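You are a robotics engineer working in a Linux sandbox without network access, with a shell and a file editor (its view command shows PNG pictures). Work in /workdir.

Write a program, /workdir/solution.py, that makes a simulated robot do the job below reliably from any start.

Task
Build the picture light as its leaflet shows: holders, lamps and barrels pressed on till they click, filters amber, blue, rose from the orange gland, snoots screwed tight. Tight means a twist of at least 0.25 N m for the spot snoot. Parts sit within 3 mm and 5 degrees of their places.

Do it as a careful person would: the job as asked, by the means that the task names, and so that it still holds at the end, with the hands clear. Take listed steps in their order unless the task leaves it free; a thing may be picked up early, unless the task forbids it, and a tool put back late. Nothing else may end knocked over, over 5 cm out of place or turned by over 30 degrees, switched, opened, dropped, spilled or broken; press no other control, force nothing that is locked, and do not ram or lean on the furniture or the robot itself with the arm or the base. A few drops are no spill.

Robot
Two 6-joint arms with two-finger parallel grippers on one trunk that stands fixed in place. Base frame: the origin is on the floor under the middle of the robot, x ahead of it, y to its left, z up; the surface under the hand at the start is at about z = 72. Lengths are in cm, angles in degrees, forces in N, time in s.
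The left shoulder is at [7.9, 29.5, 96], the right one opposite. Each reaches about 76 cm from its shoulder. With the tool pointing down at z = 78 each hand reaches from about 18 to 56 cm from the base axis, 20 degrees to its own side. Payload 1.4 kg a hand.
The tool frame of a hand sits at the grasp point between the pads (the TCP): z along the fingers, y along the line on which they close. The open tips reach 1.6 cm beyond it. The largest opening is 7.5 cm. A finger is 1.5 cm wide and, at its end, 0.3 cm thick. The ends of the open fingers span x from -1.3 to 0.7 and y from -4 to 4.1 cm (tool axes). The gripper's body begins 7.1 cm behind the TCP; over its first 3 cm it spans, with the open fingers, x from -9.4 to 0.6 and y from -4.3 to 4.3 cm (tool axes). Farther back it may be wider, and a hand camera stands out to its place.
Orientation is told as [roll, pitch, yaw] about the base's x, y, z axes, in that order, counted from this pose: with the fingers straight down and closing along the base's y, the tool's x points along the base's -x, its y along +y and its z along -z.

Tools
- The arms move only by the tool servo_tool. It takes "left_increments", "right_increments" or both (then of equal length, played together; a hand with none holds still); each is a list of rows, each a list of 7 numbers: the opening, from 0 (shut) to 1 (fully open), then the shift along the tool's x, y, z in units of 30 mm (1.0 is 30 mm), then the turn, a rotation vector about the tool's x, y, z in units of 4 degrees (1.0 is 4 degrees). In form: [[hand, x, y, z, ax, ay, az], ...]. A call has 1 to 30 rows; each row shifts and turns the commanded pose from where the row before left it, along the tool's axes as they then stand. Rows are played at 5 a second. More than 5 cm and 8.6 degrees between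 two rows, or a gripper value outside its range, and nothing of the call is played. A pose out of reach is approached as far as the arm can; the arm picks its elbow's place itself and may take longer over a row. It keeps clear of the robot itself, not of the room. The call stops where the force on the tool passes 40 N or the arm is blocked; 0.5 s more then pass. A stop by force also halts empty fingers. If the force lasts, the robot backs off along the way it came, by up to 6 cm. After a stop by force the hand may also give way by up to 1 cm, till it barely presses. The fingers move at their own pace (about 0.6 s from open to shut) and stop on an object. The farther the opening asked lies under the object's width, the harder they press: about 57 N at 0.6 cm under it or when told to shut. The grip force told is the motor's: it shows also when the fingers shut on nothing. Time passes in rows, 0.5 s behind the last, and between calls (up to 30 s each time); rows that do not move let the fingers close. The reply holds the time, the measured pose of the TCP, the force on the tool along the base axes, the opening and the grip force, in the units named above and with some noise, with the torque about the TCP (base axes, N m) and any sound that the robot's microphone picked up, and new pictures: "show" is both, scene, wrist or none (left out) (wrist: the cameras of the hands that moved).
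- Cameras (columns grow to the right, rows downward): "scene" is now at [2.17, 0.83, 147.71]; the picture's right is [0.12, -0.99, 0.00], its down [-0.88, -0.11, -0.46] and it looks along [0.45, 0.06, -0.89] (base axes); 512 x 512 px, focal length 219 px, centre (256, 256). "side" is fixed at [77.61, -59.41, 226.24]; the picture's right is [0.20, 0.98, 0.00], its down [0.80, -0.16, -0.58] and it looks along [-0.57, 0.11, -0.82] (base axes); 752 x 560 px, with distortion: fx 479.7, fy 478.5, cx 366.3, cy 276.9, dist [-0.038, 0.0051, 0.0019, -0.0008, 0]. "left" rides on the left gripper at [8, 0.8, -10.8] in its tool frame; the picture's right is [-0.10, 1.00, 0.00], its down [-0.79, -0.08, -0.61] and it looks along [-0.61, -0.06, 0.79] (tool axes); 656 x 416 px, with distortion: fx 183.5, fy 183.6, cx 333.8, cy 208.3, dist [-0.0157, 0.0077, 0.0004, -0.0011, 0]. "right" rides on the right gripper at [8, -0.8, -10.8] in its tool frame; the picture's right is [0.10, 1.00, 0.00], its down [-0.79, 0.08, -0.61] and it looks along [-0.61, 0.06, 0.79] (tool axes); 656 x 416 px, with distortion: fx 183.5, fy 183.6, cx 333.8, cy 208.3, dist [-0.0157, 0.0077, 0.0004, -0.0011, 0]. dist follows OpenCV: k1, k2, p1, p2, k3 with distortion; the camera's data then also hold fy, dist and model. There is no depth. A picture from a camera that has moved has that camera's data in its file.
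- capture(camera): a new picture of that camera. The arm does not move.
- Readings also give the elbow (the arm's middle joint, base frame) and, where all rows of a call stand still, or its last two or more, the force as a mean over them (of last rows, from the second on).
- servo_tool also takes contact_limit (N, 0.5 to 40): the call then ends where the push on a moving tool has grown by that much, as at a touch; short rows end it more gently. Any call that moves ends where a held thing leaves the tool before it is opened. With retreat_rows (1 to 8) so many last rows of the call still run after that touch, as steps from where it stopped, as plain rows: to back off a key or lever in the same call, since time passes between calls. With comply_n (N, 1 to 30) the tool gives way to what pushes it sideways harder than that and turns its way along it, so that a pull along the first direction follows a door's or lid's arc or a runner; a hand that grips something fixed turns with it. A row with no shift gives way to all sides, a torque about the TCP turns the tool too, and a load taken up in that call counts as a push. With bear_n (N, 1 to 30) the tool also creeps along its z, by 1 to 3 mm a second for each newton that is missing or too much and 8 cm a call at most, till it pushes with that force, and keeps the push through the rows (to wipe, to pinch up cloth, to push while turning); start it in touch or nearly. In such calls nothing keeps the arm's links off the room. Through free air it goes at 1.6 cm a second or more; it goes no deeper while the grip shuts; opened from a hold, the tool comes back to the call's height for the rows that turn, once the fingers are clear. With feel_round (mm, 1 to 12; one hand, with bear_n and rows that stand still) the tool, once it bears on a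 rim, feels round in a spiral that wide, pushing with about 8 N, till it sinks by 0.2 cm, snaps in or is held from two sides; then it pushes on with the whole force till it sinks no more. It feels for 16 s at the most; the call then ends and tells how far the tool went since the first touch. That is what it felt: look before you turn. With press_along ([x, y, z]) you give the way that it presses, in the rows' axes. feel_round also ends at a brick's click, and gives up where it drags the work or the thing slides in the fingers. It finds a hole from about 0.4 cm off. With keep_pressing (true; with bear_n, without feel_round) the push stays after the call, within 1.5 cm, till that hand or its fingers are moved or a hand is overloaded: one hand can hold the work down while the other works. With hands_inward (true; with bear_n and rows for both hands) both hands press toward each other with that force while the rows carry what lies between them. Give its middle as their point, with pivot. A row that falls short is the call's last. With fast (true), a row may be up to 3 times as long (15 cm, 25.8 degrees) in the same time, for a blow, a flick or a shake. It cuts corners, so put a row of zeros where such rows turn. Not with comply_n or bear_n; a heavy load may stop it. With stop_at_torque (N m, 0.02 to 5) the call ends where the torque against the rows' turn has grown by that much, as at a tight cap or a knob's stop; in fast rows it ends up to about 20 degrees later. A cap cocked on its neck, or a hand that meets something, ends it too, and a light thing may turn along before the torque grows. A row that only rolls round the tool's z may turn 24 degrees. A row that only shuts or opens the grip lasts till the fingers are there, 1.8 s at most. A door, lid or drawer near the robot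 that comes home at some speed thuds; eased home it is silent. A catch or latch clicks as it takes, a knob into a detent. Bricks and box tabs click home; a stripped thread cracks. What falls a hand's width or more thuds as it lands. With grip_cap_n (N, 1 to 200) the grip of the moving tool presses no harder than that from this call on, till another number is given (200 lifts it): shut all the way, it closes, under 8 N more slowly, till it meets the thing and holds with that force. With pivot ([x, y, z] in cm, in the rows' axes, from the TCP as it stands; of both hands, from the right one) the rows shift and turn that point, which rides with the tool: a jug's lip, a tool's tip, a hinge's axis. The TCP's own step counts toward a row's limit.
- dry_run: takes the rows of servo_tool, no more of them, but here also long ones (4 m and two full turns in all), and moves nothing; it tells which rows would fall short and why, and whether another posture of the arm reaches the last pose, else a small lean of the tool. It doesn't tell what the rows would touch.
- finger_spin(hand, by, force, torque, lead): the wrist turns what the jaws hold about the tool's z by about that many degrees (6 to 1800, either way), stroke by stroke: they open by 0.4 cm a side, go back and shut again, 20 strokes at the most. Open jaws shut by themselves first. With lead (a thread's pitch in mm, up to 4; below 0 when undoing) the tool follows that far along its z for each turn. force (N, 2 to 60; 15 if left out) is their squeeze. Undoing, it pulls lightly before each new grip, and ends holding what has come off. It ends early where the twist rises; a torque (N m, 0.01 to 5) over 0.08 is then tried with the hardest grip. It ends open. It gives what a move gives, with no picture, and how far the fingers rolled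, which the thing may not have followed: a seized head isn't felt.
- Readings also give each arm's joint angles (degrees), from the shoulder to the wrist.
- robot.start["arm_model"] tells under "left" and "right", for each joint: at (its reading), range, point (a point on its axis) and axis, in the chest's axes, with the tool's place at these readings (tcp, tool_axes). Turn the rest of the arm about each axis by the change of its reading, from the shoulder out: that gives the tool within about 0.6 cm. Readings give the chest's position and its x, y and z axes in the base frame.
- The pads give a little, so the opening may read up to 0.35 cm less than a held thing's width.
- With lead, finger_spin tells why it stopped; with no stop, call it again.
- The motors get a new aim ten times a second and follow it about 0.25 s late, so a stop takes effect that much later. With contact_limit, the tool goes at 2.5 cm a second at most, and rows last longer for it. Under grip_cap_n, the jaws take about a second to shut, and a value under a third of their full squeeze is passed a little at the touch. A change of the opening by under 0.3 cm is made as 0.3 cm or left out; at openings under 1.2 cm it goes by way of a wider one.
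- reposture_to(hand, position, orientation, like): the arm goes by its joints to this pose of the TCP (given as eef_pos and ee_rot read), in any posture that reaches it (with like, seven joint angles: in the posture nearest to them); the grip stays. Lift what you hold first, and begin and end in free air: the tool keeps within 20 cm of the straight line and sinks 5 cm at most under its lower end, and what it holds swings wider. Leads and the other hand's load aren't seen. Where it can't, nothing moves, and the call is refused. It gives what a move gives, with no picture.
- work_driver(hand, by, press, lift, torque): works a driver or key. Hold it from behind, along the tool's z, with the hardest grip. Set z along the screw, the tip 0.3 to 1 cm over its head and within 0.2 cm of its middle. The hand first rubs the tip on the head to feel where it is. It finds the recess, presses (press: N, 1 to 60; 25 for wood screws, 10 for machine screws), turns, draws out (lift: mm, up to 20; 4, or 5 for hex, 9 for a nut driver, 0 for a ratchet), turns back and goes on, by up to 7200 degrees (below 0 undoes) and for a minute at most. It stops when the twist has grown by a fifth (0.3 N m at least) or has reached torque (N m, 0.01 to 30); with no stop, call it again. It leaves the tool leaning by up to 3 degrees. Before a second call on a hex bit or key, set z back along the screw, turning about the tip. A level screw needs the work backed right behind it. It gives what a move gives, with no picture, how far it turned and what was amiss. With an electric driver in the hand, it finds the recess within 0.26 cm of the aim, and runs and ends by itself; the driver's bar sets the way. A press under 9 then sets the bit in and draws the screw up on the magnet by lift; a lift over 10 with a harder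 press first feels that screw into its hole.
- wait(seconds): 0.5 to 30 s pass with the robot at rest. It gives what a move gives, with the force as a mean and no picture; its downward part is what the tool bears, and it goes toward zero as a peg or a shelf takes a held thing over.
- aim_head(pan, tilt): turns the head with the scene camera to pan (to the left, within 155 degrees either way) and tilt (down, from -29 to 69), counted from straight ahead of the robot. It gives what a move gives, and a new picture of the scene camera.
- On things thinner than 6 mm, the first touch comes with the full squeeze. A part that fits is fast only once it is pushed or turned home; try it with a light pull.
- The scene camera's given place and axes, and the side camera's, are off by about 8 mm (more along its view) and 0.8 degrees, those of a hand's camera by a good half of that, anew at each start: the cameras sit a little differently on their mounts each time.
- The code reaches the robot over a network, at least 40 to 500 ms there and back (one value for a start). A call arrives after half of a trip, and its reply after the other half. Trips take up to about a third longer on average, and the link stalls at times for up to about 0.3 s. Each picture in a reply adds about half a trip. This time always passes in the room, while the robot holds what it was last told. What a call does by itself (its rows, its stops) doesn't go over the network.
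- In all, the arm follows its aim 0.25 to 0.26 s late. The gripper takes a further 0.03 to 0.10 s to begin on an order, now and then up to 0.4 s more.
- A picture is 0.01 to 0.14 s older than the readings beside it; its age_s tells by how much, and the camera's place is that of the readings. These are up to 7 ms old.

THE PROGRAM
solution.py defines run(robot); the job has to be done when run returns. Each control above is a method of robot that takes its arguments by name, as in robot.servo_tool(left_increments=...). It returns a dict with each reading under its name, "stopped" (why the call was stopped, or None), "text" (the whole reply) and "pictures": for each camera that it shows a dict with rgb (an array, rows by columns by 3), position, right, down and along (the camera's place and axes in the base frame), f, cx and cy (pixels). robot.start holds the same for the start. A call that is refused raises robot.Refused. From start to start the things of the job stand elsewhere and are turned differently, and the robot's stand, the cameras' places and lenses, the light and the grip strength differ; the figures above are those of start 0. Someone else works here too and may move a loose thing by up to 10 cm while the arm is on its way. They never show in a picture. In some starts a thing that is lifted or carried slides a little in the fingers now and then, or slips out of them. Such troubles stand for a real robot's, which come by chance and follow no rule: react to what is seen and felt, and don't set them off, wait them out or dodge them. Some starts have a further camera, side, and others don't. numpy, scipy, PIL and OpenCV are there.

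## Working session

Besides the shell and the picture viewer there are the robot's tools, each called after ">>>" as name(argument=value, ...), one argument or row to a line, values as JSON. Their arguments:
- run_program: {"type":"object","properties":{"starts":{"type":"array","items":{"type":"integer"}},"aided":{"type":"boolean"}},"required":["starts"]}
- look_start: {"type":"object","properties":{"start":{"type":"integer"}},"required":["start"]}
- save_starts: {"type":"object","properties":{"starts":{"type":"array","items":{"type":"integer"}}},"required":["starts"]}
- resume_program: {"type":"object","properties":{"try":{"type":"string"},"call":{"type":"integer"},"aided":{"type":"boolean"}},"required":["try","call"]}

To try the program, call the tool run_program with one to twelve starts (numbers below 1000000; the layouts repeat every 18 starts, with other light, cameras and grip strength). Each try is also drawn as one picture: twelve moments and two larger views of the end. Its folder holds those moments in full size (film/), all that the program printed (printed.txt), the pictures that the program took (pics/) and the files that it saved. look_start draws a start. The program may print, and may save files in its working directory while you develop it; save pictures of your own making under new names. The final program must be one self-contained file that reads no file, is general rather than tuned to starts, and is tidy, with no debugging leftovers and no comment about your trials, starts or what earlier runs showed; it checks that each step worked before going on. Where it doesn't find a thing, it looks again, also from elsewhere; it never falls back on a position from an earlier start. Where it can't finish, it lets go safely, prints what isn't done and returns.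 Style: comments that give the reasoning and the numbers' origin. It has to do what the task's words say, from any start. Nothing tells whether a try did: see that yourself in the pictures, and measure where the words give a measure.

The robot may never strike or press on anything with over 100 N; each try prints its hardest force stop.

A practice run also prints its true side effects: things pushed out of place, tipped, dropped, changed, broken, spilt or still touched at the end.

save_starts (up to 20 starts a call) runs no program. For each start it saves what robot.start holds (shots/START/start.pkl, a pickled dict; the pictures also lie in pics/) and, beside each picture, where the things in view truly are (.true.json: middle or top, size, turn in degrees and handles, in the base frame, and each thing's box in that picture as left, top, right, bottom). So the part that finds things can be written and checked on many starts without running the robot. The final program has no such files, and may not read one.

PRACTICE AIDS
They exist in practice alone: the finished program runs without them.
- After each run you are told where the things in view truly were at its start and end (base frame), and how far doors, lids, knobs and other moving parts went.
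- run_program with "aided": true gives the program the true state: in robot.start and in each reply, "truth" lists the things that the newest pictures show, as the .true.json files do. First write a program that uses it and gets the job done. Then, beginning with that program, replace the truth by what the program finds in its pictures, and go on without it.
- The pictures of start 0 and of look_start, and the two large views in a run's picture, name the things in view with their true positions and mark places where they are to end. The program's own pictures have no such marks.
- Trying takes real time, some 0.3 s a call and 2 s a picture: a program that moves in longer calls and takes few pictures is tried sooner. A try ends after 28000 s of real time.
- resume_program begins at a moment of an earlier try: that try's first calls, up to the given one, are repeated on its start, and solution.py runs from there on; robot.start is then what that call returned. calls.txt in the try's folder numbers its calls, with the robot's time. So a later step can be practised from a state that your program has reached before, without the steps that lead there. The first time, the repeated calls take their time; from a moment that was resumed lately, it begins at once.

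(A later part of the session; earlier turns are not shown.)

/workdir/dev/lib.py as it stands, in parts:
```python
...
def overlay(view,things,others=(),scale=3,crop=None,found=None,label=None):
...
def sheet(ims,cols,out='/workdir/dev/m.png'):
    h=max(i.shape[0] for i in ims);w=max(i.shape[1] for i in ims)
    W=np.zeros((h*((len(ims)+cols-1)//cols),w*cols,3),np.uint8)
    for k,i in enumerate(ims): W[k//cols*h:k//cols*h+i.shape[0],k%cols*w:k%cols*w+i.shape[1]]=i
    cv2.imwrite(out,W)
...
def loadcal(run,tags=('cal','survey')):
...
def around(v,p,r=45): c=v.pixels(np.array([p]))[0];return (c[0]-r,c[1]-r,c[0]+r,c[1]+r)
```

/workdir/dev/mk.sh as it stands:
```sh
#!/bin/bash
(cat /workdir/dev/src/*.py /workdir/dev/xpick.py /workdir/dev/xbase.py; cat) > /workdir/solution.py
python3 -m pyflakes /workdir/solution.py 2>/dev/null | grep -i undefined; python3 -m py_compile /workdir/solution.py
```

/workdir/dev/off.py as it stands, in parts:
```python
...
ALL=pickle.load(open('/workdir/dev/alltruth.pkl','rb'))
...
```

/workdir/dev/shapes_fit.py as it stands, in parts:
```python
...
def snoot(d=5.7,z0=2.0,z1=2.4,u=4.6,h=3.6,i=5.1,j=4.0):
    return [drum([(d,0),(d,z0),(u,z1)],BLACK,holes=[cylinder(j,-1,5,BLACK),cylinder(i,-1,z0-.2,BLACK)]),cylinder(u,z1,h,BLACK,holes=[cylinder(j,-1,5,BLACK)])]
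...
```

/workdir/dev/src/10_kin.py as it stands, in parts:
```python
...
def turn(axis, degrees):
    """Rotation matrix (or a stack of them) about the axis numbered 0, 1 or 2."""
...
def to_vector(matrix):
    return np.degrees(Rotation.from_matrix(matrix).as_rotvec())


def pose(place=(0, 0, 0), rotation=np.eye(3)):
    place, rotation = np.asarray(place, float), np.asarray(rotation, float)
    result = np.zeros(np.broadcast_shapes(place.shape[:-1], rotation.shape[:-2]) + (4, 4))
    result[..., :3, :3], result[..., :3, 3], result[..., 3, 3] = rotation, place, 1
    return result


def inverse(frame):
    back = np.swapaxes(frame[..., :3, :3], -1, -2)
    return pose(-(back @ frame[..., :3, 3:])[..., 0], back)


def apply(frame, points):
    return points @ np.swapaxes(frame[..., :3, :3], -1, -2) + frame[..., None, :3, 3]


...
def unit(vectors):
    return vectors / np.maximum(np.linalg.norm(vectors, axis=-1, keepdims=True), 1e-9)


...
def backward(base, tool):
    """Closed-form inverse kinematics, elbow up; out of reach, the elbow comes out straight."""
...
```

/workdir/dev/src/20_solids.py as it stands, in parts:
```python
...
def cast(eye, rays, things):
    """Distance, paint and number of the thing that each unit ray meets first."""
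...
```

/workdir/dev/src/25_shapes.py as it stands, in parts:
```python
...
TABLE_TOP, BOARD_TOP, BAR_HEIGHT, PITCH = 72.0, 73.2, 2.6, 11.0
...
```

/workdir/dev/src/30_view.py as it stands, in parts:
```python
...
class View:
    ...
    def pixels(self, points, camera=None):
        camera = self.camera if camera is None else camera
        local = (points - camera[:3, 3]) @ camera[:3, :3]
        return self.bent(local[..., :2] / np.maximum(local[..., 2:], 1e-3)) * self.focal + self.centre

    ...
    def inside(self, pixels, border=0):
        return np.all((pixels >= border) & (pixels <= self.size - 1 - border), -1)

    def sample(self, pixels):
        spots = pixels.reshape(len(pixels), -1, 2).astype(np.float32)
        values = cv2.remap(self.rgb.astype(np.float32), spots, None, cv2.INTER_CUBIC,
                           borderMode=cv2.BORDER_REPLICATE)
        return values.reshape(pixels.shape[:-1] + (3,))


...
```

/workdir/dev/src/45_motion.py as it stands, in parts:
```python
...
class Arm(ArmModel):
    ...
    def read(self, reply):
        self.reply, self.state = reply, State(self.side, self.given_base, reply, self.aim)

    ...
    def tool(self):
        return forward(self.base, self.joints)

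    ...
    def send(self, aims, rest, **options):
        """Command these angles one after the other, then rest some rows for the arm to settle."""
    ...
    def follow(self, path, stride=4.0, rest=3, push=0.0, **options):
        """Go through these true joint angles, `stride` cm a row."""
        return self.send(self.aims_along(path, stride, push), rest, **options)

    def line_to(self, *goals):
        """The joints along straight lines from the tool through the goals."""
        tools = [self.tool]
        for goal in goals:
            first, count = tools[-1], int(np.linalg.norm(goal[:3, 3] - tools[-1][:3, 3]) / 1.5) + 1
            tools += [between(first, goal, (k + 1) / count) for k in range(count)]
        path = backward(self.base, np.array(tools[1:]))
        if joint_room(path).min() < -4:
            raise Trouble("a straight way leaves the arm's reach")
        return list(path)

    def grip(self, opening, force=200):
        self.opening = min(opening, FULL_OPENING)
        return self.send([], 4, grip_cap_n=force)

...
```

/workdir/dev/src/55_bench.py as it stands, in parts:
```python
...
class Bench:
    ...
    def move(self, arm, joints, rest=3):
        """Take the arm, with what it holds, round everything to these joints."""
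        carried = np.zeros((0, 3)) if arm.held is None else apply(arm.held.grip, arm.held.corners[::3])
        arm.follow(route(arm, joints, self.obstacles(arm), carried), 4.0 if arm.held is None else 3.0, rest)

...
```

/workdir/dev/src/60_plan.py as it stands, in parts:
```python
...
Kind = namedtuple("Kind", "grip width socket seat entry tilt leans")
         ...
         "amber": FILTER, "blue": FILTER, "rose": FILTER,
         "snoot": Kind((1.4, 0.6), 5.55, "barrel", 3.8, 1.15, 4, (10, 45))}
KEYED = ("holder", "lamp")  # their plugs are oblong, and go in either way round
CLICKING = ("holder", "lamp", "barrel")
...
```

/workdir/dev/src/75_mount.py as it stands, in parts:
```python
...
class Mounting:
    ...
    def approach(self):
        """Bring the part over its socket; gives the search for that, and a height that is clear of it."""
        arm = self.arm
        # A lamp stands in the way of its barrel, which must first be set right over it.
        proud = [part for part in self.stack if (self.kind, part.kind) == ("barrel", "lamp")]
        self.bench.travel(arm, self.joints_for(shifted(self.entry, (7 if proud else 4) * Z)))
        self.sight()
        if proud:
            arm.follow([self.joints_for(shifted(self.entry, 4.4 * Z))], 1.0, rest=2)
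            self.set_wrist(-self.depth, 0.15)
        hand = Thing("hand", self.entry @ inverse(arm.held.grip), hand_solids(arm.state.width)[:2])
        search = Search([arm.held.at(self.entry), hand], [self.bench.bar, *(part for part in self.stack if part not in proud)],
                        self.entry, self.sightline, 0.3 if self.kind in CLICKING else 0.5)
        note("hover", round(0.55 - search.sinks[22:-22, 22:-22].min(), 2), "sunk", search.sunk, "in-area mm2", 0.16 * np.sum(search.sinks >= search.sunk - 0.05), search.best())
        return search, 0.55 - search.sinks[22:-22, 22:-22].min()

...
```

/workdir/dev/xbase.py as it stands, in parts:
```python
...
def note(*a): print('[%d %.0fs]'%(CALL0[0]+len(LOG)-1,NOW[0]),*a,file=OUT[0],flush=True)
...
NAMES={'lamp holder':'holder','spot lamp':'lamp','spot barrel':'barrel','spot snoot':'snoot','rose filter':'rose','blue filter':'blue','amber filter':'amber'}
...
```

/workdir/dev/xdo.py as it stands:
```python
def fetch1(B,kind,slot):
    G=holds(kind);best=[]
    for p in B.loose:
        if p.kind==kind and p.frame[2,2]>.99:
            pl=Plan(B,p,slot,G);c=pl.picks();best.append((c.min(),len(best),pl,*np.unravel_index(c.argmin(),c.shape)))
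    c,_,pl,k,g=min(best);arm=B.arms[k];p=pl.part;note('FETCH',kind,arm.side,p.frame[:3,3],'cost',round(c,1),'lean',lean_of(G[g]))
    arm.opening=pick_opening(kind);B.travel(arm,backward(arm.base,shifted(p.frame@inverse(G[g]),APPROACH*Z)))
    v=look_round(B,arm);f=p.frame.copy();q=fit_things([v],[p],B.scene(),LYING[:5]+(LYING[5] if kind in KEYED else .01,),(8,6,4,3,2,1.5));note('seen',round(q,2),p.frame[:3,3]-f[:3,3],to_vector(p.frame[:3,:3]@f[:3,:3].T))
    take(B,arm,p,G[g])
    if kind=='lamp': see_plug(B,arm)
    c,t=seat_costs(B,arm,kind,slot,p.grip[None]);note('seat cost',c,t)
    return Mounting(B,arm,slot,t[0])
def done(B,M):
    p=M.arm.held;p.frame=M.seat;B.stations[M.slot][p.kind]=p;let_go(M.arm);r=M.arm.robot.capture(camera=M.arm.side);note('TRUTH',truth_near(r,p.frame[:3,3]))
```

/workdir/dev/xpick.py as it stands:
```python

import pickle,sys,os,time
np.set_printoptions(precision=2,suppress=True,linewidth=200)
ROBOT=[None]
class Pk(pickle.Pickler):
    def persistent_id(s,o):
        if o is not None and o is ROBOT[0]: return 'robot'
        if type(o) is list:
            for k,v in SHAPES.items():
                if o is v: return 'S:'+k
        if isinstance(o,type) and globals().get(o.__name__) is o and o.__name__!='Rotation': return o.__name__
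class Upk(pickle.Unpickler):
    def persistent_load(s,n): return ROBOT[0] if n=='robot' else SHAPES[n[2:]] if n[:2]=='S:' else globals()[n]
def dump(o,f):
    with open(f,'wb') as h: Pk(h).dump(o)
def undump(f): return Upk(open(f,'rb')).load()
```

```bash
cd /workdir; cut -c1-260 runs/031*/out.txt
```

```text
[250 0s] start [-50.52  40.78  74.48  49.6   -0.47   1.95]  bar[34.9, 5.8, 74.5] y-89 t0 rel[35.1, -6.1, 82.1] y-168 t1 oot[35.1, -6.1, 86.4] y2 t1
[250 0s] room [-37. -28. -18.  -8.   3.   8.  12.  16.  19.  23.  26.  28.  31.  32.  33.  33.  33.  32.  31.  29.  26.  23.  20.  16.  13.   9.  -1. -12. -22. -31. -41.]
[251 395s] 30 lag [ 0.39  2.29 -0.61  2.12 -0.88 -0.74] F [-3.31  2.51  4.41] tw 0.08 z -0.58  bar[34.9, 5.8, 74.5] y-89 t0 rel[35.1, -6.1, 82.1] y-169 t0 oot[35.1, -6.0, 85.9] y-28 t1
[252 397s] 60 lag [ 0.37  2.08 -0.24  1.66 -0.84 -0.46] F [-4.48  4.08  2.51] tw 0.12 z -0.58  bar[34.9, 5.8, 74.5] y-89 t0 rel[35.1, -6.1, 82.1] y-169 t0 oot[35.2, -6.1, 85.9] y-58 t0
[255 407s] regrip 5.63  bar[34.9, 5.8, 74.5] y-89 t0 rel[35.1, -6.1, 82.1] y-169 t1 oot[35.1, -6.0, 85.9] y-59 t1
[256 409s] 90 lag [ 0.33  0.64  1.29  0.7  -0.75 -0.6 ] F [ 2.53 -4.57  5.25] tw 0.09 z -0.10  bar[34.9, 5.8, 74.5] y-89 t0 rel[35.1, -6.1, 82.1] y-169 t1 oot[35.1, -6.0, 85.9] y-89 t1
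[257 411s] 120 lag [ 0.37  0.57  1.39  0.85 -0.67 -0.81] F [ 3.03 -4.42  5.67] tw 0.11 z -0.11  bar[34.9, 5.8, 74.5] y-89 t0 rel[35.1, -6.1, 82.1] y-169 t0 oot[35.1, -6.1, 85.8] y-119 t0
[258 414s] 150 lag [ 0.38  2.59 -0.28  2.15 -0.4  -0.71] F [-4.22  3.57  4.13] tw 0.07 z -0.19  bar[34.9, 5.8, 74.5] y-89 t0 rel[35.1, -6.1, 82.1] y-169 t0 oot[35.1, -6.1, 85.8] y-149 t0
[259 416s] 180 lag [ 0.34  2.42 -0.01  1.62 -0.1  -0.73] F [-4.01  2.78  4.34] tw 0.08 z -0.20  bar[34.9, 5.8, 74.5] y-89 t0 rel[35.1, -6.1, 82.1] y-170 t0 oot[35.1, -6.1, 85.8] y-179 t0
[262 425s] regrip 5.54  bar[34.9, 5.8, 74.5] y-89 t0 rel[35.1, -6.0, 82.1] y-170 t1 oot[35.1, -6.0, 85.8] y-179 t1
[263 427s] 210 lag [ 0.34  0.86  0.88  1.04 -0.88 -0.69] F [ 3.01 -5.07  5.51] tw 0.10 z -0.10  bar[34.9, 5.8, 74.5] y-89 t0 rel[35.1, -6.0, 82.1] y-170 t1 oot[35.1, -6.0, 85.8] y151 t1
[264 430s] 240 lag [ 0.38  0.77  0.96  1.27 -0.78 -0.82] F [ 2.36 -3.8   4.93] tw 0.12 z -0.13  bar[34.9, 5.8, 74.5] y-89 t0 rel[35.1, -6.1, 82.1] y-170 t1 oot[35.1, -6.0, 85.8] y121 t1
[265 432s] 270 lag [ 0.31  2.65 -0.43  2.29 -0.31 -0.56] F [-4.79  3.39  3.82] tw 0.11 z -0.21  bar[34.9, 5.8, 74.5] y-89 t0 rel[35.1, -6.1, 82.1] y-170 t0 oot[35.1, -6.1, 85.8] y91 t0
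[266 434s] 300 lag [ 0.36  2.62 -0.44  2.02 -0.09 -0.88] F [-4.6   4.27  3.88] tw 0.04 z -0.24  bar[34.9, 5.8, 74.5] y-89 t0 rel[35.1, -6.1, 82.1] y-170 t0 oot[35.1, -6.1, 85.8] y61 t0
[269 443s] regrip 5.63  bar[34.9, 5.8, 74.5] y-89 t0 rel[35.1, -6.0, 82.1] y-170 t1 oot[35.1, -6.0, 85.8] y61 t1
[270 446s] 330 lag [ 0.33  0.78  1.05  1.08 -0.87 -0.76] F [ 3.27 -4.68  5.94] tw 0.08 z -0.08  bar[34.9, 5.8, 74.5] y-89 t0 rel[35.1, -6.1, 82.1] y-170 t0 oot[35.1, -6.1, 85.8] y31 t0
[271 448s] 360 lag [ 0.34  0.78  0.99  1.43 -0.54 -0.67] F [ 3.42 -4.7   5.8 ] tw 0.09 z -0.09  bar[34.9, 5.8, 74.5] y-89 t0 rel[35.1, -6.1, 82.1] y-170 t0 oot[35.1, -6.1, 85.8] y1 t0
[272 450s] 390 lag [ 0.3   2.56 -0.19  2.16 -0.13 -0.74] F [-4.51  4.18  3.91] tw 0.07 z -0.16  bar[34.9, 5.8, 74.5] y-89 t0 rel[35.1, -6.1, 82.1] y-170 t0 oot[35.1, -6.1, 85.8] y-29 t0
[273 452s] 420 lag [ 0.31  2.72 -0.47  1.97  0.14 -0.83] F [-4.35  3.74  3.77] tw 0.13 z -0.18  bar[34.9, 5.8, 74.5] y-89 t0 rel[35.1, -6.1, 82.1] y-170 t0 oot[35.1, -6.1, 85.8] y-59 t0
[276 462s] regrip 5.63  bar[34.9, 5.8, 74.5] y-89 t0 rel[35.1, -6.0, 82.1] y-170 t1 oot[35.1, -6.0, 85.8] y-59 t1
[277 464s] 450 lag [ 0.34  0.66  1.27  0.76 -0.83 -0.7 ] F [ 2.62 -4.54  5.19] tw 0.10 z -0.09  bar[34.9, 5.8, 74.5] y-89 t0 rel[35.1, -6.1, 82.1] y-170 t0 oot[35.1, -6.1, 85.8] y-90 t0
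[278 466s] 480 lag [ 0.36  0.88  0.86  1.36 -0.67 -0.79] F [ 2.63 -4.4   5.36] tw 0.13 z -0.08  bar[34.9, 5.8, 74.5] y-89 t0 rel[35.1, -6.1, 82.1] y-170 t1 oot[35.1, -6.1, 85.7] y-120 t1
[279 468s] 510 lag [ 0.37  2.66 -0.42  2.3  -0.35 -0.71] F [-3.61  2.97  4.23] tw 0.10 z -0.20  bar[34.9, 5.8, 74.5] y-89 t0 rel[35.1, -6.1, 82.1] y-170 t0 oot[35.1, -6.1, 85.7] y-150 t0
[280 471s] 540 lag [ 0.34  2.74 -0.55  2.04  0.01 -0.77] F [-4.41  3.78  3.38] tw 0.09 z -0.20  bar[34.9, 5.8, 74.5] y-89 t0 rel[35.1, -6.1, 82.1] y-170 t0 oot[35.1, -6.1, 85.7] y-180 t0
[283 480s] regrip 5.54  bar[34.9, 5.8, 74.5] y-89 t0 rel[35.1, -6.0, 82.1] y-170 t1 oot[35.1, -6.0, 85.7] y-180 t1
[284 482s] 570 lag [ 0.37  0.79  1.09  0.9  -0.89 -0.71] F [ 2.96 -4.73  6.09] tw 0.10 z -0.06  bar[34.9, 5.8, 74.5] y-89 t0 rel[35.1, -6.1, 82.1] y-170 t1 oot[35.1, -6.0, 85.7] y150 t1
[285 485s] 600 lag [ 0.33  0.72  1.18  1.1  -0.54 -0.67] F [ 3.03 -4.9   5.61] tw 0.08 z -0.07  bar[34.9, 5.8, 74.5] y-89 t0 rel[35.1, -6.1, 82.1] y-170 t1 oot[35.1, -6.1, 85.7] y120 t1
[286 487s] 630 lag [ 0.36  2.87 -0.78  2.54 -0.3  -0.72] F [-4.25  3.74  3.75] tw 0.06 z -0.20  bar[34.9, 5.8, 74.5] y-89 t0 rel[35.1, -6.1, 82.1] y-170 t1 oot[35.0, -6.1, 85.7] y90 t1
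[287 489s] 660 lag [ 0.35  2.79 -0.66  2.1   0.01 -0.78] F [-4.55  3.62  3.46] tw 0.09 z -0.21  bar[34.9, 5.8, 74.5] y-89 t0 rel[35.1, -6.1, 82.1] y-170 t0 oot[35.0, -6.1, 85.7] y60 t1
[290 498s] regrip 5.63  bar[34.9, 5.8, 74.5] y-89 t0 rel[35.1, -6.0, 82.1] y-170 t1 oot[35.1, -6.0, 85.7] y60 t1
[291 500s] 690 lag [ 0.39  1.17  0.6   1.24 -0.91 -0.7 ] F [ 2.76 -4.77  5.45] tw 0.07 z 0.02  bar[34.9, 5.8, 74.5] y-89 t0 rel[35.1, -6.0, 82.1] y-170 t1 oot[35.1, -6.0, 85.7] y30 t1
[292 503s] 720 lag [ 0.36  1.02  0.82  1.36 -0.59 -0.5 ] F [ 3.18 -4.36  6.  ] tw 0.12 z 0.02  bar[34.9, 5.8, 74.5] y-89 t0 rel[35.1, -6.1, 82.1] y-170 t1 oot[35.1, -6.0, 85.7] y-1 t1
[293 505s] 750 lag [ 0.43  2.94 -0.61  2.35 -0.41 -0.79] F [-4.05  3.47  4.27] tw 0.09 z -0.07  bar[34.9, 5.8, 74.5] y-89 t0 rel[35.1, -6.1, 82.1] y-170 t0 oot[35.0, -6.1, 85.7] y-30 t0
[294 507s] 780 lag [ 0.37  3.12 -0.96  2.26  0.02 -0.65] F [-4.47  3.34  3.88] tw 0.10 z -0.10  bar[34.9, 5.8, 74.5] y-89 t0 rel[35.1, -6.1, 82.1] y-170 t1 oot[35.0, -6.1, 85.7] y-61 t1
[297 516s] regrip 5.61  bar[34.9, 5.8, 74.5] y-89 t0 rel[35.1, -6.0, 82.1] y-170 t1 oot[35.1, -6.0, 85.7] y-61 t1
[298 519s] 810 lag [ 0.34  0.76  1.22  0.94 -0.85 -0.66] F [ 2.96 -4.71  5.7 ] tw 0.09 z -0.02  bar[34.9, 5.8, 74.5] y-89 t0 rel[35.1, -6.1, 82.1] y-170 t0 oot[35.1, -6.1, 85.7] y-91 t0
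[299 521s] 840 lag [ 0.33  1.07  0.66  1.67 -0.55 -0.67] F [ 2.95 -4.68  4.98] tw 0.12 z -0.01  bar[34.9, 5.8, 74.5] y-89 t0 rel[35.1, -6.1, 82.1] y-170 t1 oot[35.0, -6.1, 85.6] y-121 t1
[300 523s] 870 lag [ 0.37  2.89 -0.69  2.55 -0.1  -0.64] F [-4.04  3.51  3.35] tw 0.06 z -0.14  bar[34.9, 5.8, 74.5] y-89 t0 rel[35.1, -6.1, 82.1] y-170 t1 oot[35.0, -6.1, 85.6] y-151 t1
[301 525s] 900 lag [ 0.4   3.13 -1.12  2.43  0.12 -0.88] F [-4.21  3.36  3.42] tw 0.12 z -0.16  bar[34.9, 5.8, 74.5] y-89 t0 rel[35.0, -6.1, 82.1] y-170 t1 oot[35.0, -6.1, 85.6] y179 t1
[304 535s] regrip 5.57  bar[34.9, 5.8, 74.5] y-89 t0 rel[35.1, -6.0, 82.1] y-170 t1 oot[35.1, -6.0, 85.6] y179 t1
[305 537s] 930 lag [ 0.3   0.91  1.12  0.73 -0.73 -0.66] F [ 3.11 -4.76  5.97] tw 0.12 z 0.05  bar[34.9, 5.8, 74.5] y-89 t0 rel[35.1, -6.0, 82.1] y-170 t1 oot[35.1, -6.0, 85.6] y149 t1
[306 539s] 960 lag [ 0.39  1.2   0.5   1.51 -0.66 -0.73] F [ 3.01 -4.92  5.48] tw 0.07 z 0.00  bar[34.9, 5.8, 74.5] y-89 t0 rel[35.1, -6.0, 82.1] y-170 t1 oot[35.0, -6.0, 85.6] y119 t1
[307 542s] 990 lag [ 0.38  2.91 -0.55  2.18 -0.35 -0.72] F [-4.26  3.98  3.42] tw 0.04 z -0.07  bar[34.9, 5.8, 74.5] y-89 t0 rel[35.1, -6.1, 82.1] y-171 t0 oot[35.1, -6.1, 85.6] y89 t0
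[308 544s] 1020 lag [ 0.41  3.4  -1.44  2.56 -0.04 -0.72] F [-3.85  3.07  3.96] tw 0.07 z -0.10  bar[34.9, 5.8, 74.5] y-89 t0 rel[35.0, -6.1, 82.1] y-170 t1 oot[35.0, -6.0, 85.6] y58 t1
[311 553s] regrip 5.63  bar[34.9, 5.8, 74.5] y-89 t0 rel[35.1, -6.0, 82.1] y-170 t1 oot[35.1, -5.9, 85.6] y59 t1
[312 555s] 1050 lag [ 0.34  0.9   1.25  0.7  -0.98 -0.87] F [ 2.53 -4.65  5.71] tw 0.11 z 0.10  bar[34.9, 5.8, 74.5] y-89 t0 rel[35.1, -6.0, 82.1] y-171 t1 oot[35.1, -6.0, 85.6] y29 t1
[313 558s] 1080 lag [ 0.32  1.29  0.49  1.64 -0.82 -1.62] F [ 1.76 -3.14  3.76] tw 0.24 z 0.07  bar[34.9, 5.8, 74.5] y-89 t0 rel[35.1, -6.0, 82.1] y-171 t1 oot[35.0, -6.0, 85.6] y0 t1
[314 560s] 1110 lag [ 0.12  3.03 -0.69  2.68 -0.46 -3.62] F [-3.88  2.95  4.05] tw 0.69 z -0.03  bar[34.9, 5.8, 74.5] y-89 t0 rel[35.1, -6.0, 82.1] y173 t0 oot[35.1, -6.0, 85.6] y-28 t0
[314 560s] CHECKPOINT tight call 314
[314 560s] real 364 cpu 1
```

```bash
cd /workdir; cat >> dev/xdo.py <<'E'
def tr(arm,c):
    r=arm.reply;o=''
    for t in r.get('truth',[]):
        if t['name']=='ceiling bar' or (NAMES.get(t['name']) in('snoot','barrel','holder') and np.hypot(*(np.array(t['centre'][:2])-c[:2]))<2): o+=' %s%.1f y%.0f'%(t['name'][-3:],t['centre'][2],t['yaw'])
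    return o
def about(c,deg,tool): return pose(c)@pose(rotation=turn(2,deg))@pose(-c)@tool
def twist(arm,c):
    s=arm.state;return s.torque[2]+np.cross(arm.tool[:3,3]-c,s.force)[2]/100
E
(cat dev/xdo.py; cat <<'E'
RESUME='031_start0/tight'
def main(robot,B,S):
    M,c,t0,now=S;arm=M.arm
    def show(k): note(k,'lag',arm.state.lag,'F',arm.state.force,'tw %.2f'%twist(arm,c),tr(arm,c))
    show('start')
    for k in range(3): arm.send([],5);show('rest')
    for cyc in range(2):
        arm.grip(arm.state.width+1.2);show('open')
        arm.follow([backward(arm.base,about(c,a,t0)) for a in np.arange(now,31,5)],4.0,rest=2);now=30
        arm.grip(0);show('shut')
        for k in range(12):
            now-=(1.5,6)[cyc];j=backward(arm.base,about(c,now,t0));arm.follow([j],4.0,rest=3,push=5);show(now)
    arm.grip(arm.state.width+1.2);show('open')
E
) | dev/mk.sh
```

```text
(no output)
```

>>> resume_program(
  try="031_start0",
  call=314,
  aided=true,
)

```text
start 0: the program ran to its end; ended at 615 s after 34 calls; force stops 0; side effects: none; picture: runs/032_start0/film.png
truly, at the start (base frame, cm): ceiling bar middle [34.9, 5.8, 74.5], turned -89.0 degrees; amber filter middle [19.8, 2.1, 73.9], turned -14.0 degrees; blue filter middle [21.2, -6.7, 73.9], turned 89.0 degrees; rose filter middle [45.9, 1.7, 73.9], turned -91.0 degrees; lamp holder middle [22.2, -23.4, 76.2], turned -104.0 degrees; spot lamp middle [47.1, 29.6, 75.0], turned 62.0 degrees; spot barrel middle [18.5, -14.5, 75.7], turned 82.0 degrees; spot snoot middle [19.5, 43.2, 75.0], turned 11.0 degrees; lamp holder middle [45.6, -9.6, 76.2], turned -64.0 degrees; spot lamp middle [25.7, 22.6, 75.0], turned 7.0 degrees; spot barrel middle [35.8, -20.1, 75.7], turned 172.0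 degrees; spot snoot middle [46.1, 18.2, 75.0], turned 43.0 degrees; lamp holder middle [40.8, -38.0, 73.9], turned 178.0 degrees; spot lamp middle [21.7, 16.5, 75.0], turned 169.0 degrees; spot barrel middle [46.1, -23.7, 75.7], turned -113.0 degrees; spot snoot middle [36.0, 36.7, 75.0], turned 105.0 degrees
truly, at the end (base frame, cm): ceiling bar middle [34.9, 5.8, 74.5], turned -89.0 degrees; amber filter middle [19.8, 2.1, 73.9], turned -14.0 degrees; blue filter middle [21.2, -6.7, 73.9], turned 89.0 degrees; rose filter middle [35.1, -6.1, 84.7], turned -134.0 degrees; lamp holder middle [22.2, -23.4, 76.2], turned -104.0 degrees; spot barrel middle [18.5, -14.4, 75.7], turned 81.0 degrees; spot snoot middle [19.5, 43.2, 75.0], turned 11.0 degrees; lamp holder middle [35.1, -6.1, 77.6], turned -90.0 degrees; spot lamp middle [25.7, 22.6, 75.0], turned 7.0 degrees; spot barrel middle [35.1, -6.1, 82.1], turned 96.0 degrees; spot snoot middle [35.1, -6.1, 85.6], turned -108.0 degrees; lamp holder middle [40.8, -38.0, 73.9], turned 178.0 degrees; spot lamp middle [21.7, 16.5, 75.0], turned 169.0 degrees; spot barrel middle [46.0, -23.7, 75.7], turned -113.0 degrees; spot snoot middle [36.0, 36.7, 75.0], turned 105.0 degrees; lamp board middle [32.9, 4.9, 73.2], turned -89.0 degrees
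```

```bash
cd /workdir; cut -c1-260 runs/032*/out.txt
```

```text
[314 0s] start lag [ 0.13  3.01 -0.65  2.65 -0.46 -3.62] F [-4.1   2.61  3.98] tw 0.64  bar74.5 y-89 der77.6 y-90 rel82.1 y173 oot85.6 y-28
[315 562s] rest lag [ 0.13  3.01 -0.63  2.63 -0.43 -3.53] F [-3.67  1.58  3.8 ] tw 0.60  bar74.5 y-89 der77.6 y-90 rel82.1 y173 oot85.6 y-28
[316 563s] rest lag [ 0.12  2.97 -0.58  2.58 -0.38 -3.32] F [-3.65  1.86  3.85] tw 0.60  bar74.5 y-89 der77.6 y-90 rel82.1 y173 oot85.6 y-29
[317 565s] rest lag [ 0.1   3.08 -0.75  2.71 -0.31 -3.21] F [-3.53  1.8   3.84] tw 0.52  bar74.5 y-89 der77.6 y-90 rel82.1 y173 oot85.6 y-29
[318 566s] open lag [ 0.13  1.62 -0.69  1.09 -0.32 -0.46] F [-1.04  0.54  1.16] tw 0.06  bar74.5 y-89 der77.6 y-90 rel82.1 y173 oot85.6 y-28
[320 572s] shut lag [-0.26  1.68 -1.86  1.07  0.8   0.5 ] F [-3.42  5.   -0.39] tw -0.02  bar74.5 y-89 der77.7 y-90 rel82.1 y173 oot85.6 y-28
[321 573s] 28.5 lag [ 0.37  3.11 -0.75  0.6  -0.73 -2.1 ] F [-3.33  2.87  4.12] tw 0.29  bar74.5 y-89 der77.7 y-90 rel82.1 y173 oot85.6 y-29
[322 575s] 27.0 lag [ 0.    2.99 -0.57 -0.36 -0.93 -3.25] F [-3.61  2.98  4.7 ] tw 0.50  bar74.5 y-89 der77.6 y-90 rel82.1 y173 oot85.6 y-29
[323 576s] 25.5 lag [ 0.02  2.95 -0.49 -0.45 -1.07 -3.75] F [-3.29  2.7   5.09] tw 0.65  bar74.5 y-89 der77.6 y-90 rel82.1 y172 oot85.6 y-30
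[324 578s] 24.0 lag [ 0.02  2.8  -0.23 -0.63 -1.03 -3.65] F [-3.26  2.44  4.67] tw 0.65  bar74.5 y-89 der77.6 y-90 rel82.1 y171 oot85.6 y-31
[325 579s] 22.5 lag [-0.02  1.76  0.7  -0.54 -1.14 -3.79] F [ 1.36 -3.39  7.48] tw 0.72  bar74.5 y-89 der77.6 y-91 rel82.1 y169 oot85.6 y-33
[326 580s] 21.0 lag [ 0.07  2.75 -0.12 -0.7  -1.15 -3.87] F [-2.06  0.85  5.59] tw 0.66  bar74.5 y-89 der77.6 y-91 rel82.1 y168 oot85.6 y-34
[327 582s] 19.5 lag [ 0.26  1.73  0.78 -0.61 -1.06 -4.1 ] F [ 1.18 -3.78  7.83] tw 0.71  bar74.5 y-89 der77.6 y-91 rel82.1 y167 oot85.6 y-35
[328 583s] 18.0 lag [ 0.01  2.85 -0.3  -0.53 -1.04 -3.89] F [-1.74  0.92  5.18] tw 0.67  bar74.5 y-89 der77.6 y-91 rel82.1 y165 oot85.6 y-37
[329 585s] 16.5 lag [-0.01  1.67 -0.15 -0.64 -1.07 -3.87] F [-2.02  0.94  3.16] tw 0.61  bar74.5 y-89 der77.6 y-91 rel82.1 y164 oot85.6 y-39
[330 586s] 15.0 lag [-0.01  1.8   0.66 -0.43 -1.15 -3.95] F [ 1.76 -3.13  6.93] tw 0.69  bar74.5 y-89 der77.6 y-91 rel82.1 y163 oot85.6 y-40
[331 588s] 13.5 lag [ 0.    2.79 -0.2  -0.57 -1.18 -4.06] F [-1.78  0.8   5.61] tw 0.63  bar74.5 y-89 der77.6 y-91 rel82.1 y161 oot85.6 y-41
[332 589s] 12.0 lag [ 0.05  1.7  -0.21 -0.5  -1.17 -3.8 ] F [-1.53  0.53  2.71] tw 0.64  bar74.5 y-89 der77.6 y-91 rel82.1 y160 oot85.6 y-43
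[333 591s] open lag [-0.02  1.66 -0.18 -0.44 -0.35 -0.24] F [-0.94  0.77  1.5 ] tw 0.07  bar74.5 y-89 der77.6 y-90 rel82.1 y160 oot85.6 y-43
[335 594s] shut lag [-0.25  1.65 -1.96  1.08  0.78  0.38] F [-3.33  4.97 -0.1 ] tw -0.12  bar74.5 y-89 der77.7 y-90 rel82.1 y160 oot85.6 y-43
[336 596s] 24 lag [ 0.38  3.03 -0.74  0.5  -0.94 -3.28] F [-2.35  2.07  3.91] tw 0.49  bar74.5 y-89 der77.7 y-90 rel82.1 y160 oot85.6 y-43
[337 597s] 18 lag [ 0.18  2.8  -0.4  -0.46 -0.67 -3.05] F [-1.5  -0.75  5.13] tw 0.58  bar74.5 y-89 der77.6 y-90 rel82.1 y154 oot85.6 y-49
[338 599s] 12 lag [-0.32  1.63 -0.25 -0.54 -0.94 -3.49] F [ 1.01 -2.17  4.24] tw 0.60  bar74.5 y-89 der77.6 y-91 rel82.1 y148 oot85.6 y-55
[339 601s] 6 lag [ 0.16  1.74  0.56 -0.28 -1.01 -3.93] F [ 1.28 -3.9   6.54] tw 0.68  bar74.5 y-89 der77.6 y-91 rel82.1 y143 oot85.6 y-60
[340 602s] 0 lag [-0.28  2.73 -0.22 -0.4  -1.16 -3.67] F [-2.4   1.84  5.53] tw 0.61  bar74.5 y-89 der77.6 y-91 rel82.1 y137 oot85.6 y-67
[341 604s] -6 lag [ 0.15  1.76 -0.52 -0.08 -0.9  -3.39] F [-1.54 -0.05  3.06] tw 0.56  bar74.5 y-89 der77.6 y-91 rel82.1 y131 oot85.6 y-73
[342 606s] -12 lag [-0.34  2.91 -0.63  1.66 -1.24 -3.95] F [-3.35  3.71  4.12] tw 0.65  bar74.5 y-89 der77.6 y-91 rel82.1 y125 oot85.6 y-78
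[343 607s] -18 lag [-0.02  3.04 -0.85  1.94 -1.28 -3.92] F [-2.98  2.54  4.43] tw 0.63  bar74.5 y-89 der77.6 y-91 rel82.1 y120 oot85.6 y-84
[344 609s] -24 lag [ 0.04  3.09 -0.98  2.11 -1.31 -3.88] F [-3.72  3.2   4.06] tw 0.69  bar74.5 y-89 der77.6 y-91 rel82.1 y114 oot85.6 y-90
[345 610s] -30 lag [ 0.16  2.95 -0.78  2.06 -1.13 -3.86] F [-4.63  3.88  3.59] tw 0.67  bar74.5 y-89 der77.6 y-91 rel82.1 y108 oot85.6 y-96
[346 612s] -36 lag [-0.37  3.19 -1.18  2.4  -1.14 -3.75] F [-3.86  4.02  3.9 ] tw 0.63  bar74.5 y-89 der77.6 y-91 rel82.1 y102 oot85.6 y-102
[347 614s] -42 lag [-0.05  3.24 -1.31  2.48 -1.06 -3.54] F [-4.29  3.68  3.57] tw 0.62  bar74.5 y-89 der77.6 y-91 rel82.1 y96 oot85.6 y-109
[348 615s] open lag [-0.08  1.51 -1.38  1.03 -0.57 -0.38] F [-2.82  2.35  0.71] tw 0.05  bar74.5 y-89 der77.6 y-90 rel82.1 y96 oot85.6 y-108
[348 615s] real 166 cpu 1
```

```bash
cd /workdir
python3 - <<'E'
p='dev/src/60_plan.py';s=open(p).read()
s=s.replace('"snoot": Kind((1.4, 0.6), 5.55, "barrel", 3.8, 1.15, 4, (10, 45))','"snoot": Kind((1.4, 0.6), 5.58, "barrel", 4.2, 0.75, 4, (10, 45))');open(p,'w').write(s)
p='dev/src/45_motion.py';s=open(p).read()
s=s.replace('''            first, count = tools[-1], int(np.linalg.norm(goal[:3, 3] - tools[-1][:3, 3]) / 1.5) + 1
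''','''            first, step = tools[-1], inverse(tools[-1]) @ goal
            count = int(max(np.linalg.norm(step[:3, 3]) / 1.5, np.linalg.norm(to_vector(step[:3, :3])) / 7)) + 1
''');open(p,'w').write(s)
p='dev/src/75_mount.py';s=open(p).read()
s=s.replace("0.3 if self.kind in CLICKING else 0.5)","0.3 if self.kind in CLICKING else 0.42)");open(p,'w').write(s)
E
cat > /tmp/o.py <<'E'
exec(open('/workdir/dev/lib.py').read())
ims=[]
for n in (27,28,30,33):
    log,C,V=loadcal(f'/workdir/runs/011_start{n}')
    P=np.stack(np.meshgrid(np.arange(80,5,-.22),np.arange(70,-70,-.22),[72.5],indexing='ij'),-1)[:,:,0]
    S=[]
    for v in V:
        px=v.pixels(P);ok=v.inside(px)&(((P-v.eye)@v.camera[:3,2])>0);r=unit(P-v.eye);ok&=r[...,2]<-.5
        s=v.sample(px);h=cast(v.eye,r[::4,::4].reshape(-1,3),[v.hand])[0].reshape(r[::4,::4].shape[:2])
        h=cv2.dilate(np.isfinite(h).astype(np.uint8),np.ones((5,5)));ok&=cv2.resize(h,ok.shape[::-1])==0
        s[~ok]=np.nan;S.append(s.astype(np.float16))
    ims.append(np.nan_to_num(np.nanmedian(np.array(S),0).astype(np.float32)).clip(0,255).astype(np.uint8)[...,::-1].copy())
sheet(ims,2)
E
time python3 /tmp/o.py 2>/dev/null
```

```text
real	0m7.472s
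user	0m6.517s
sys	0m0.856s
```

View /workdir/dev/m.png

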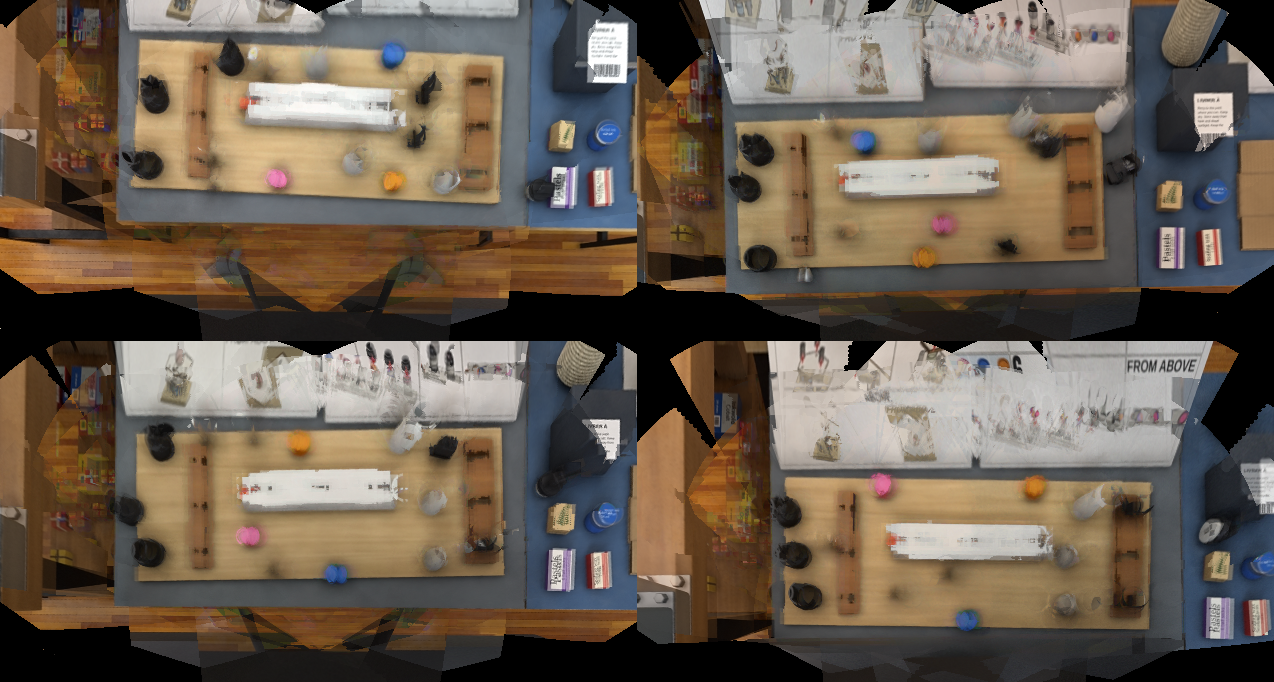

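```bash
cd /workdir; cat > /tmp/a.py <<'E'
exec(open('/workdir/dev/off.py').read())
for n in range(18):
    T=ALL[n];b=[t for t in T if t['name']=='ceiling bar'][0];bd=[t for t in T if 'board' in t['name']]
    o=''
    for t in T:
        if t['name'] in NAMES:
            k=NAMES[t['name']];up={'holder':76.2,'lamp':75.0,'barrel':75.7,'snoot':75.0}.get(k,73.9)
            if (t.get('tilt') or 0)>3 or abs(t['centre'][2]-up)>.12: o+=' %s(%.0f,%.0f,%.1f)t%d'%(k[:2],*t['centre'],t.get('tilt') or 0)
    print(n,sum(t['name'] in NAMES for t in T),'bar',b['centre'][:2],o)
print({t['name'] for n in range(18) for t in ALL[n]})
E
python3 /tmp/a.py
```

```text
0 15 bar [34.9, 5.8]  ho(41,-38,73.9)t68
1 15 bar [46.3, 7.6]  la(31,46,73.3)t68
2 15 bar [49.2, -1.8]  ho(37,-44,74.4)t84 ho(46,-46,73.9)t68
3 15 bar [50.0, 0.9]  la(51,22,74.5)t68 ho(42,-27,75.1)t68 sn(50,41,74.6)t19 ho(61,-45,74.6)t92
4 15 bar [45.2, 6.3]  sn(28,46,74.6)t19 la(41,27,74.5)t68
5 15 bar [43.7, 0.4]  sn(41,41,74.7)t22 ba(29,-45,74.4)t90
6 15 bar [52.4, 0.2]  sn(40,40,74.8)t24 ho(49,-44,73.9)t68 ho(66,-43,74.3)t83
7 15 bar [51.0, 5.9]  ho(44,-38,73.9)t68 ho(65,-39,73.9)t68
8 15 bar [36.0, 10.9]  ba(43,-32,75.2)t21 sn(32,51,74.6)t19 la(28,32,74.5)t68
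9 15 bar [54.6, 1.8]  ho(38,-48,75.0)t180
10 15 bar [39.5, 7.9]  ho(41,-36,73.9)t68 la(20,33,73.9)t97 ba(52,-34,75.2)t20 ho(47,-20,75.1)t68
11 15 bar [43.9, -2.3]  ho(37,-45,73.9)t68
12 15 bar [44.9, 1.0]  ho(48,-50,75.0)t180 sn(41,41,74.7)t20
13 15 bar [38.5, -3.4]  ho(44,-49,73.9)t68
14 15 bar [45.2, 0.9]  ho(45,-44,73.9)t69 la(55,44,73.3)t68 sn(42,41,74.8)t24
15 15 bar [35.6, -2.1]  ho(37,-57,74.6)t92
16 15 bar [40.7, 6.0]  sn(40,46,74.8)t24 ho(55,-38,73.9)t68
17 15 bar [46.0, 10.9]  ho(30,-35,74.6)t92 ho(40,-34,74.6)t92 ba(55,-32,75.3)t24
{'shipping label', 'blue filter', 'lamp board', 'spot lamp', 'label feeder', 'bag sealer plug', 'sealing wax box', 'bag sealer cord', 'leaflet', 'fern stamp', 'spot barrel', 'amber filter', 'pastel box', 'spot snoot', 'ceiling bar', 'lamp holder', 'rose filter'}
```

```bash
cd /workdir; cat > /tmp/o.py <<'E'
exec(open('/workdir/dev/lib.py').read())
ims=[]
for n in range(27,36):
    log,C,V=loadcal(f'/workdir/runs/011_start{n}')
    P=np.stack(np.meshgrid(np.arange(35,-28,-.18),np.arange(36,74,.18),[.8],indexing='ij'),-1)[:,:,0][...,[1,0,2]]
    P=apply(C.board.frame,P);v=min(V,key=lambda v:np.linalg.norm(v.eye-P[170,120]));S=[]
    im=v.sample(v.pixels(P)).clip(0,255).astype(np.uint8)[...,::-1].copy()
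    for x in range(40,74,10): im[::4,int((x-36)/.18)]=(0,255,255)
    for y in range(-20,35,10): im[int((35-y)/.18),::4]=(0,255,255)
    ims.append(im)
    o={}
    for e in log:
        for t in e['rep'].get('truth',[]):
            if t['name'] in('sealing wax box','fern stamp','pastel box','label feeder'): o[t['name'][:6]]=(apply(inverse(C.board.frame),np.array([t['centre']]))[0].round(1).tolist(),t['size'])
    if n in(27,28,33): print(n,o)
    else: print(n,{k:v[0] for k,v in o.items()})
sheet(ims,5)
E
python3 /tmp/o.py
```

```text
27 {}
28 {'fern s': ([55.0, -4.3, 0.0], [4.4, 5.6, 2.4]), 'pastel': ([54.7, -15.3, -0.1], [8.5, 4.8, 2.2]), 'label ': ([59.9, 11.2, 2.5], [12.0, 11.8, 7.5]), 'sealin': ([63.2, -15.5, -0.2], [7.5, 3.6, 2.0])}
29 {}
30 {}
31 {}
32 {}
33 {}
34 {}
35 {}
```

View /workdir/dev/m.png

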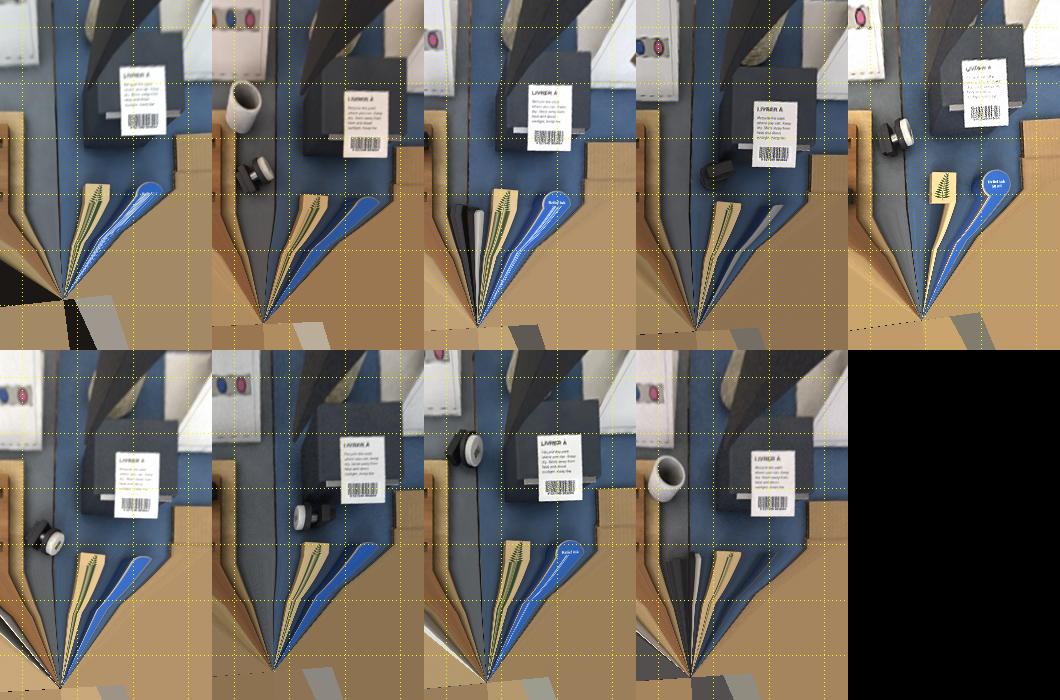

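```bash
cd /workdir; cat > /tmp/o.py <<'E'
exec(open('/workdir/dev/lib.py').read())
ims=[]
for n in (30,33,27):
    log,C,V=loadcal(f'/workdir/runs/011_start{n}')
    p=apply(C.board.frame,np.array([[56,3 if n!=27 else -3,1.]]))[0]
    W=sorted([v for v in V if v.inside(v.pixels(p[None]),30)[0]],key=lambda v:np.linalg.norm(v.eye-p))
    for v in W[:3]: ims.append(overlay(v,[],scale=2,crop=around(v,p,90)))
sheet(ims,3)
E
python3 /tmp/o.py
```

```text
(no output)
```

View /workdir/dev/m.png

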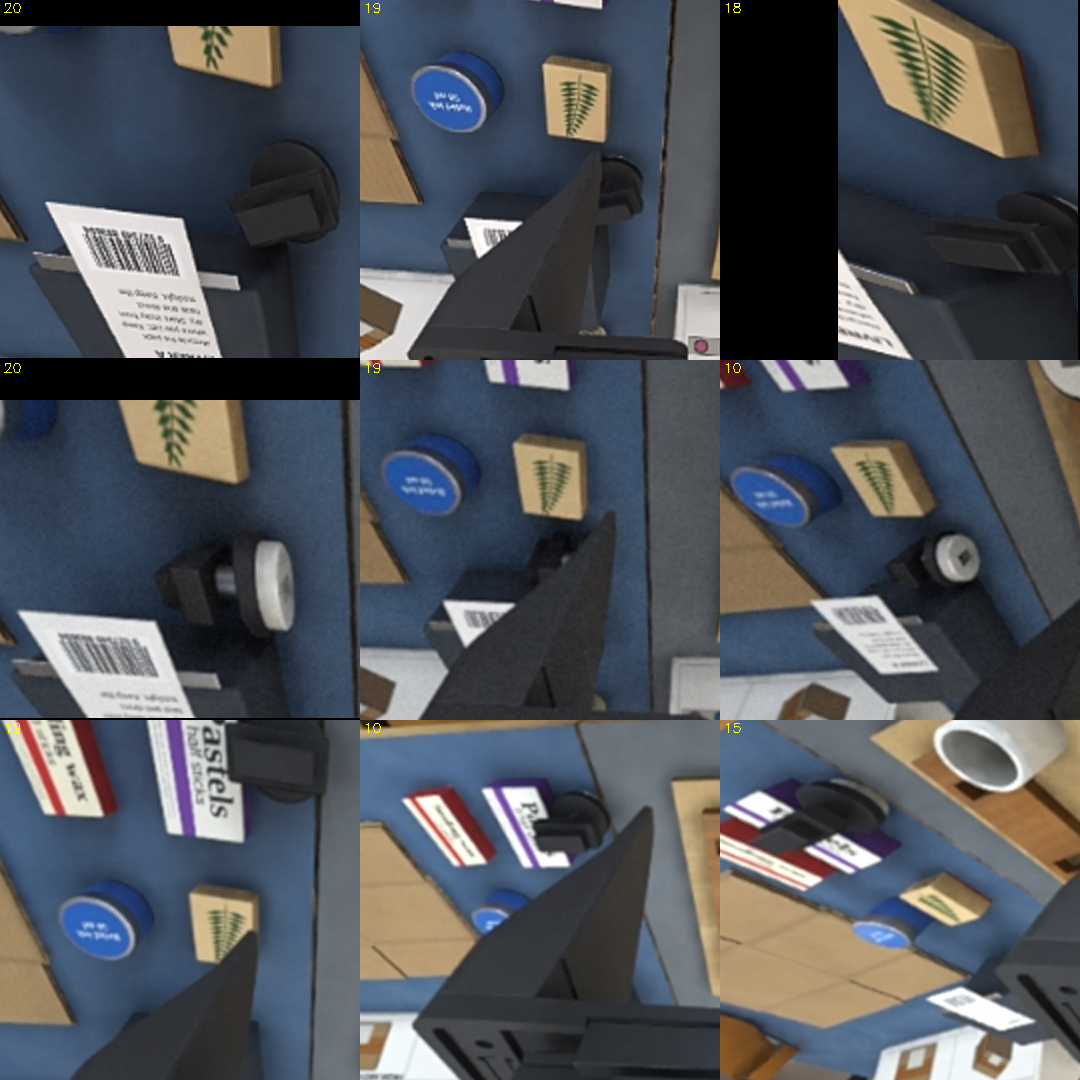

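```bash
cd /workdir; cat > /tmp/a.py <<'E'
exec(open('/workdir/dev/off.py').read())
for n in range(18):
    T=ALL[n];b=[t for t in T if t['name']=='ceiling bar'][0];F=pose([*b['centre'][:2],BOARD_TOP],turn(2,-abs(b['yaw'])))
    for t in T:
        if t['name'] in('shipping label','label feeder','fern stamp','pastel box','lamp board'): print(n,t['name'],apply(inverse(F),np.array([t['centre']]))[0].round(1),t['size'],round(t['yaw']+abs(b['yaw'])),t.get('tilt'))
E
python3 /tmp/a.py | sort -k2,3 -s | head -50
```

```text
10 fern stamp [55.2 -4.5  0. ] [4.4, 5.6, 2.4] -4 0
10 label feeder [59.7 11.1  2.5] [12.0, 11.8, 7.5] 0 0
10 lamp board [ 0.9 -2.   0. ] [80.0, 32.0, 2.5] 0 0
15 lamp board [ 0.8 -2.   0. ] [80.0, 32.0, 2.5] 0 0
10 pastel box [ 55.2 -15.5  -0.1] [8.5, 4.8, 2.2] 88 0
10 shipping label [59.7  7.3  6.3] [6.0, 9.0, 0.0] 0 0
15 shipping label [59.6  7.2  6.3] [6.0, 9.0, 0.0] 1 0
```

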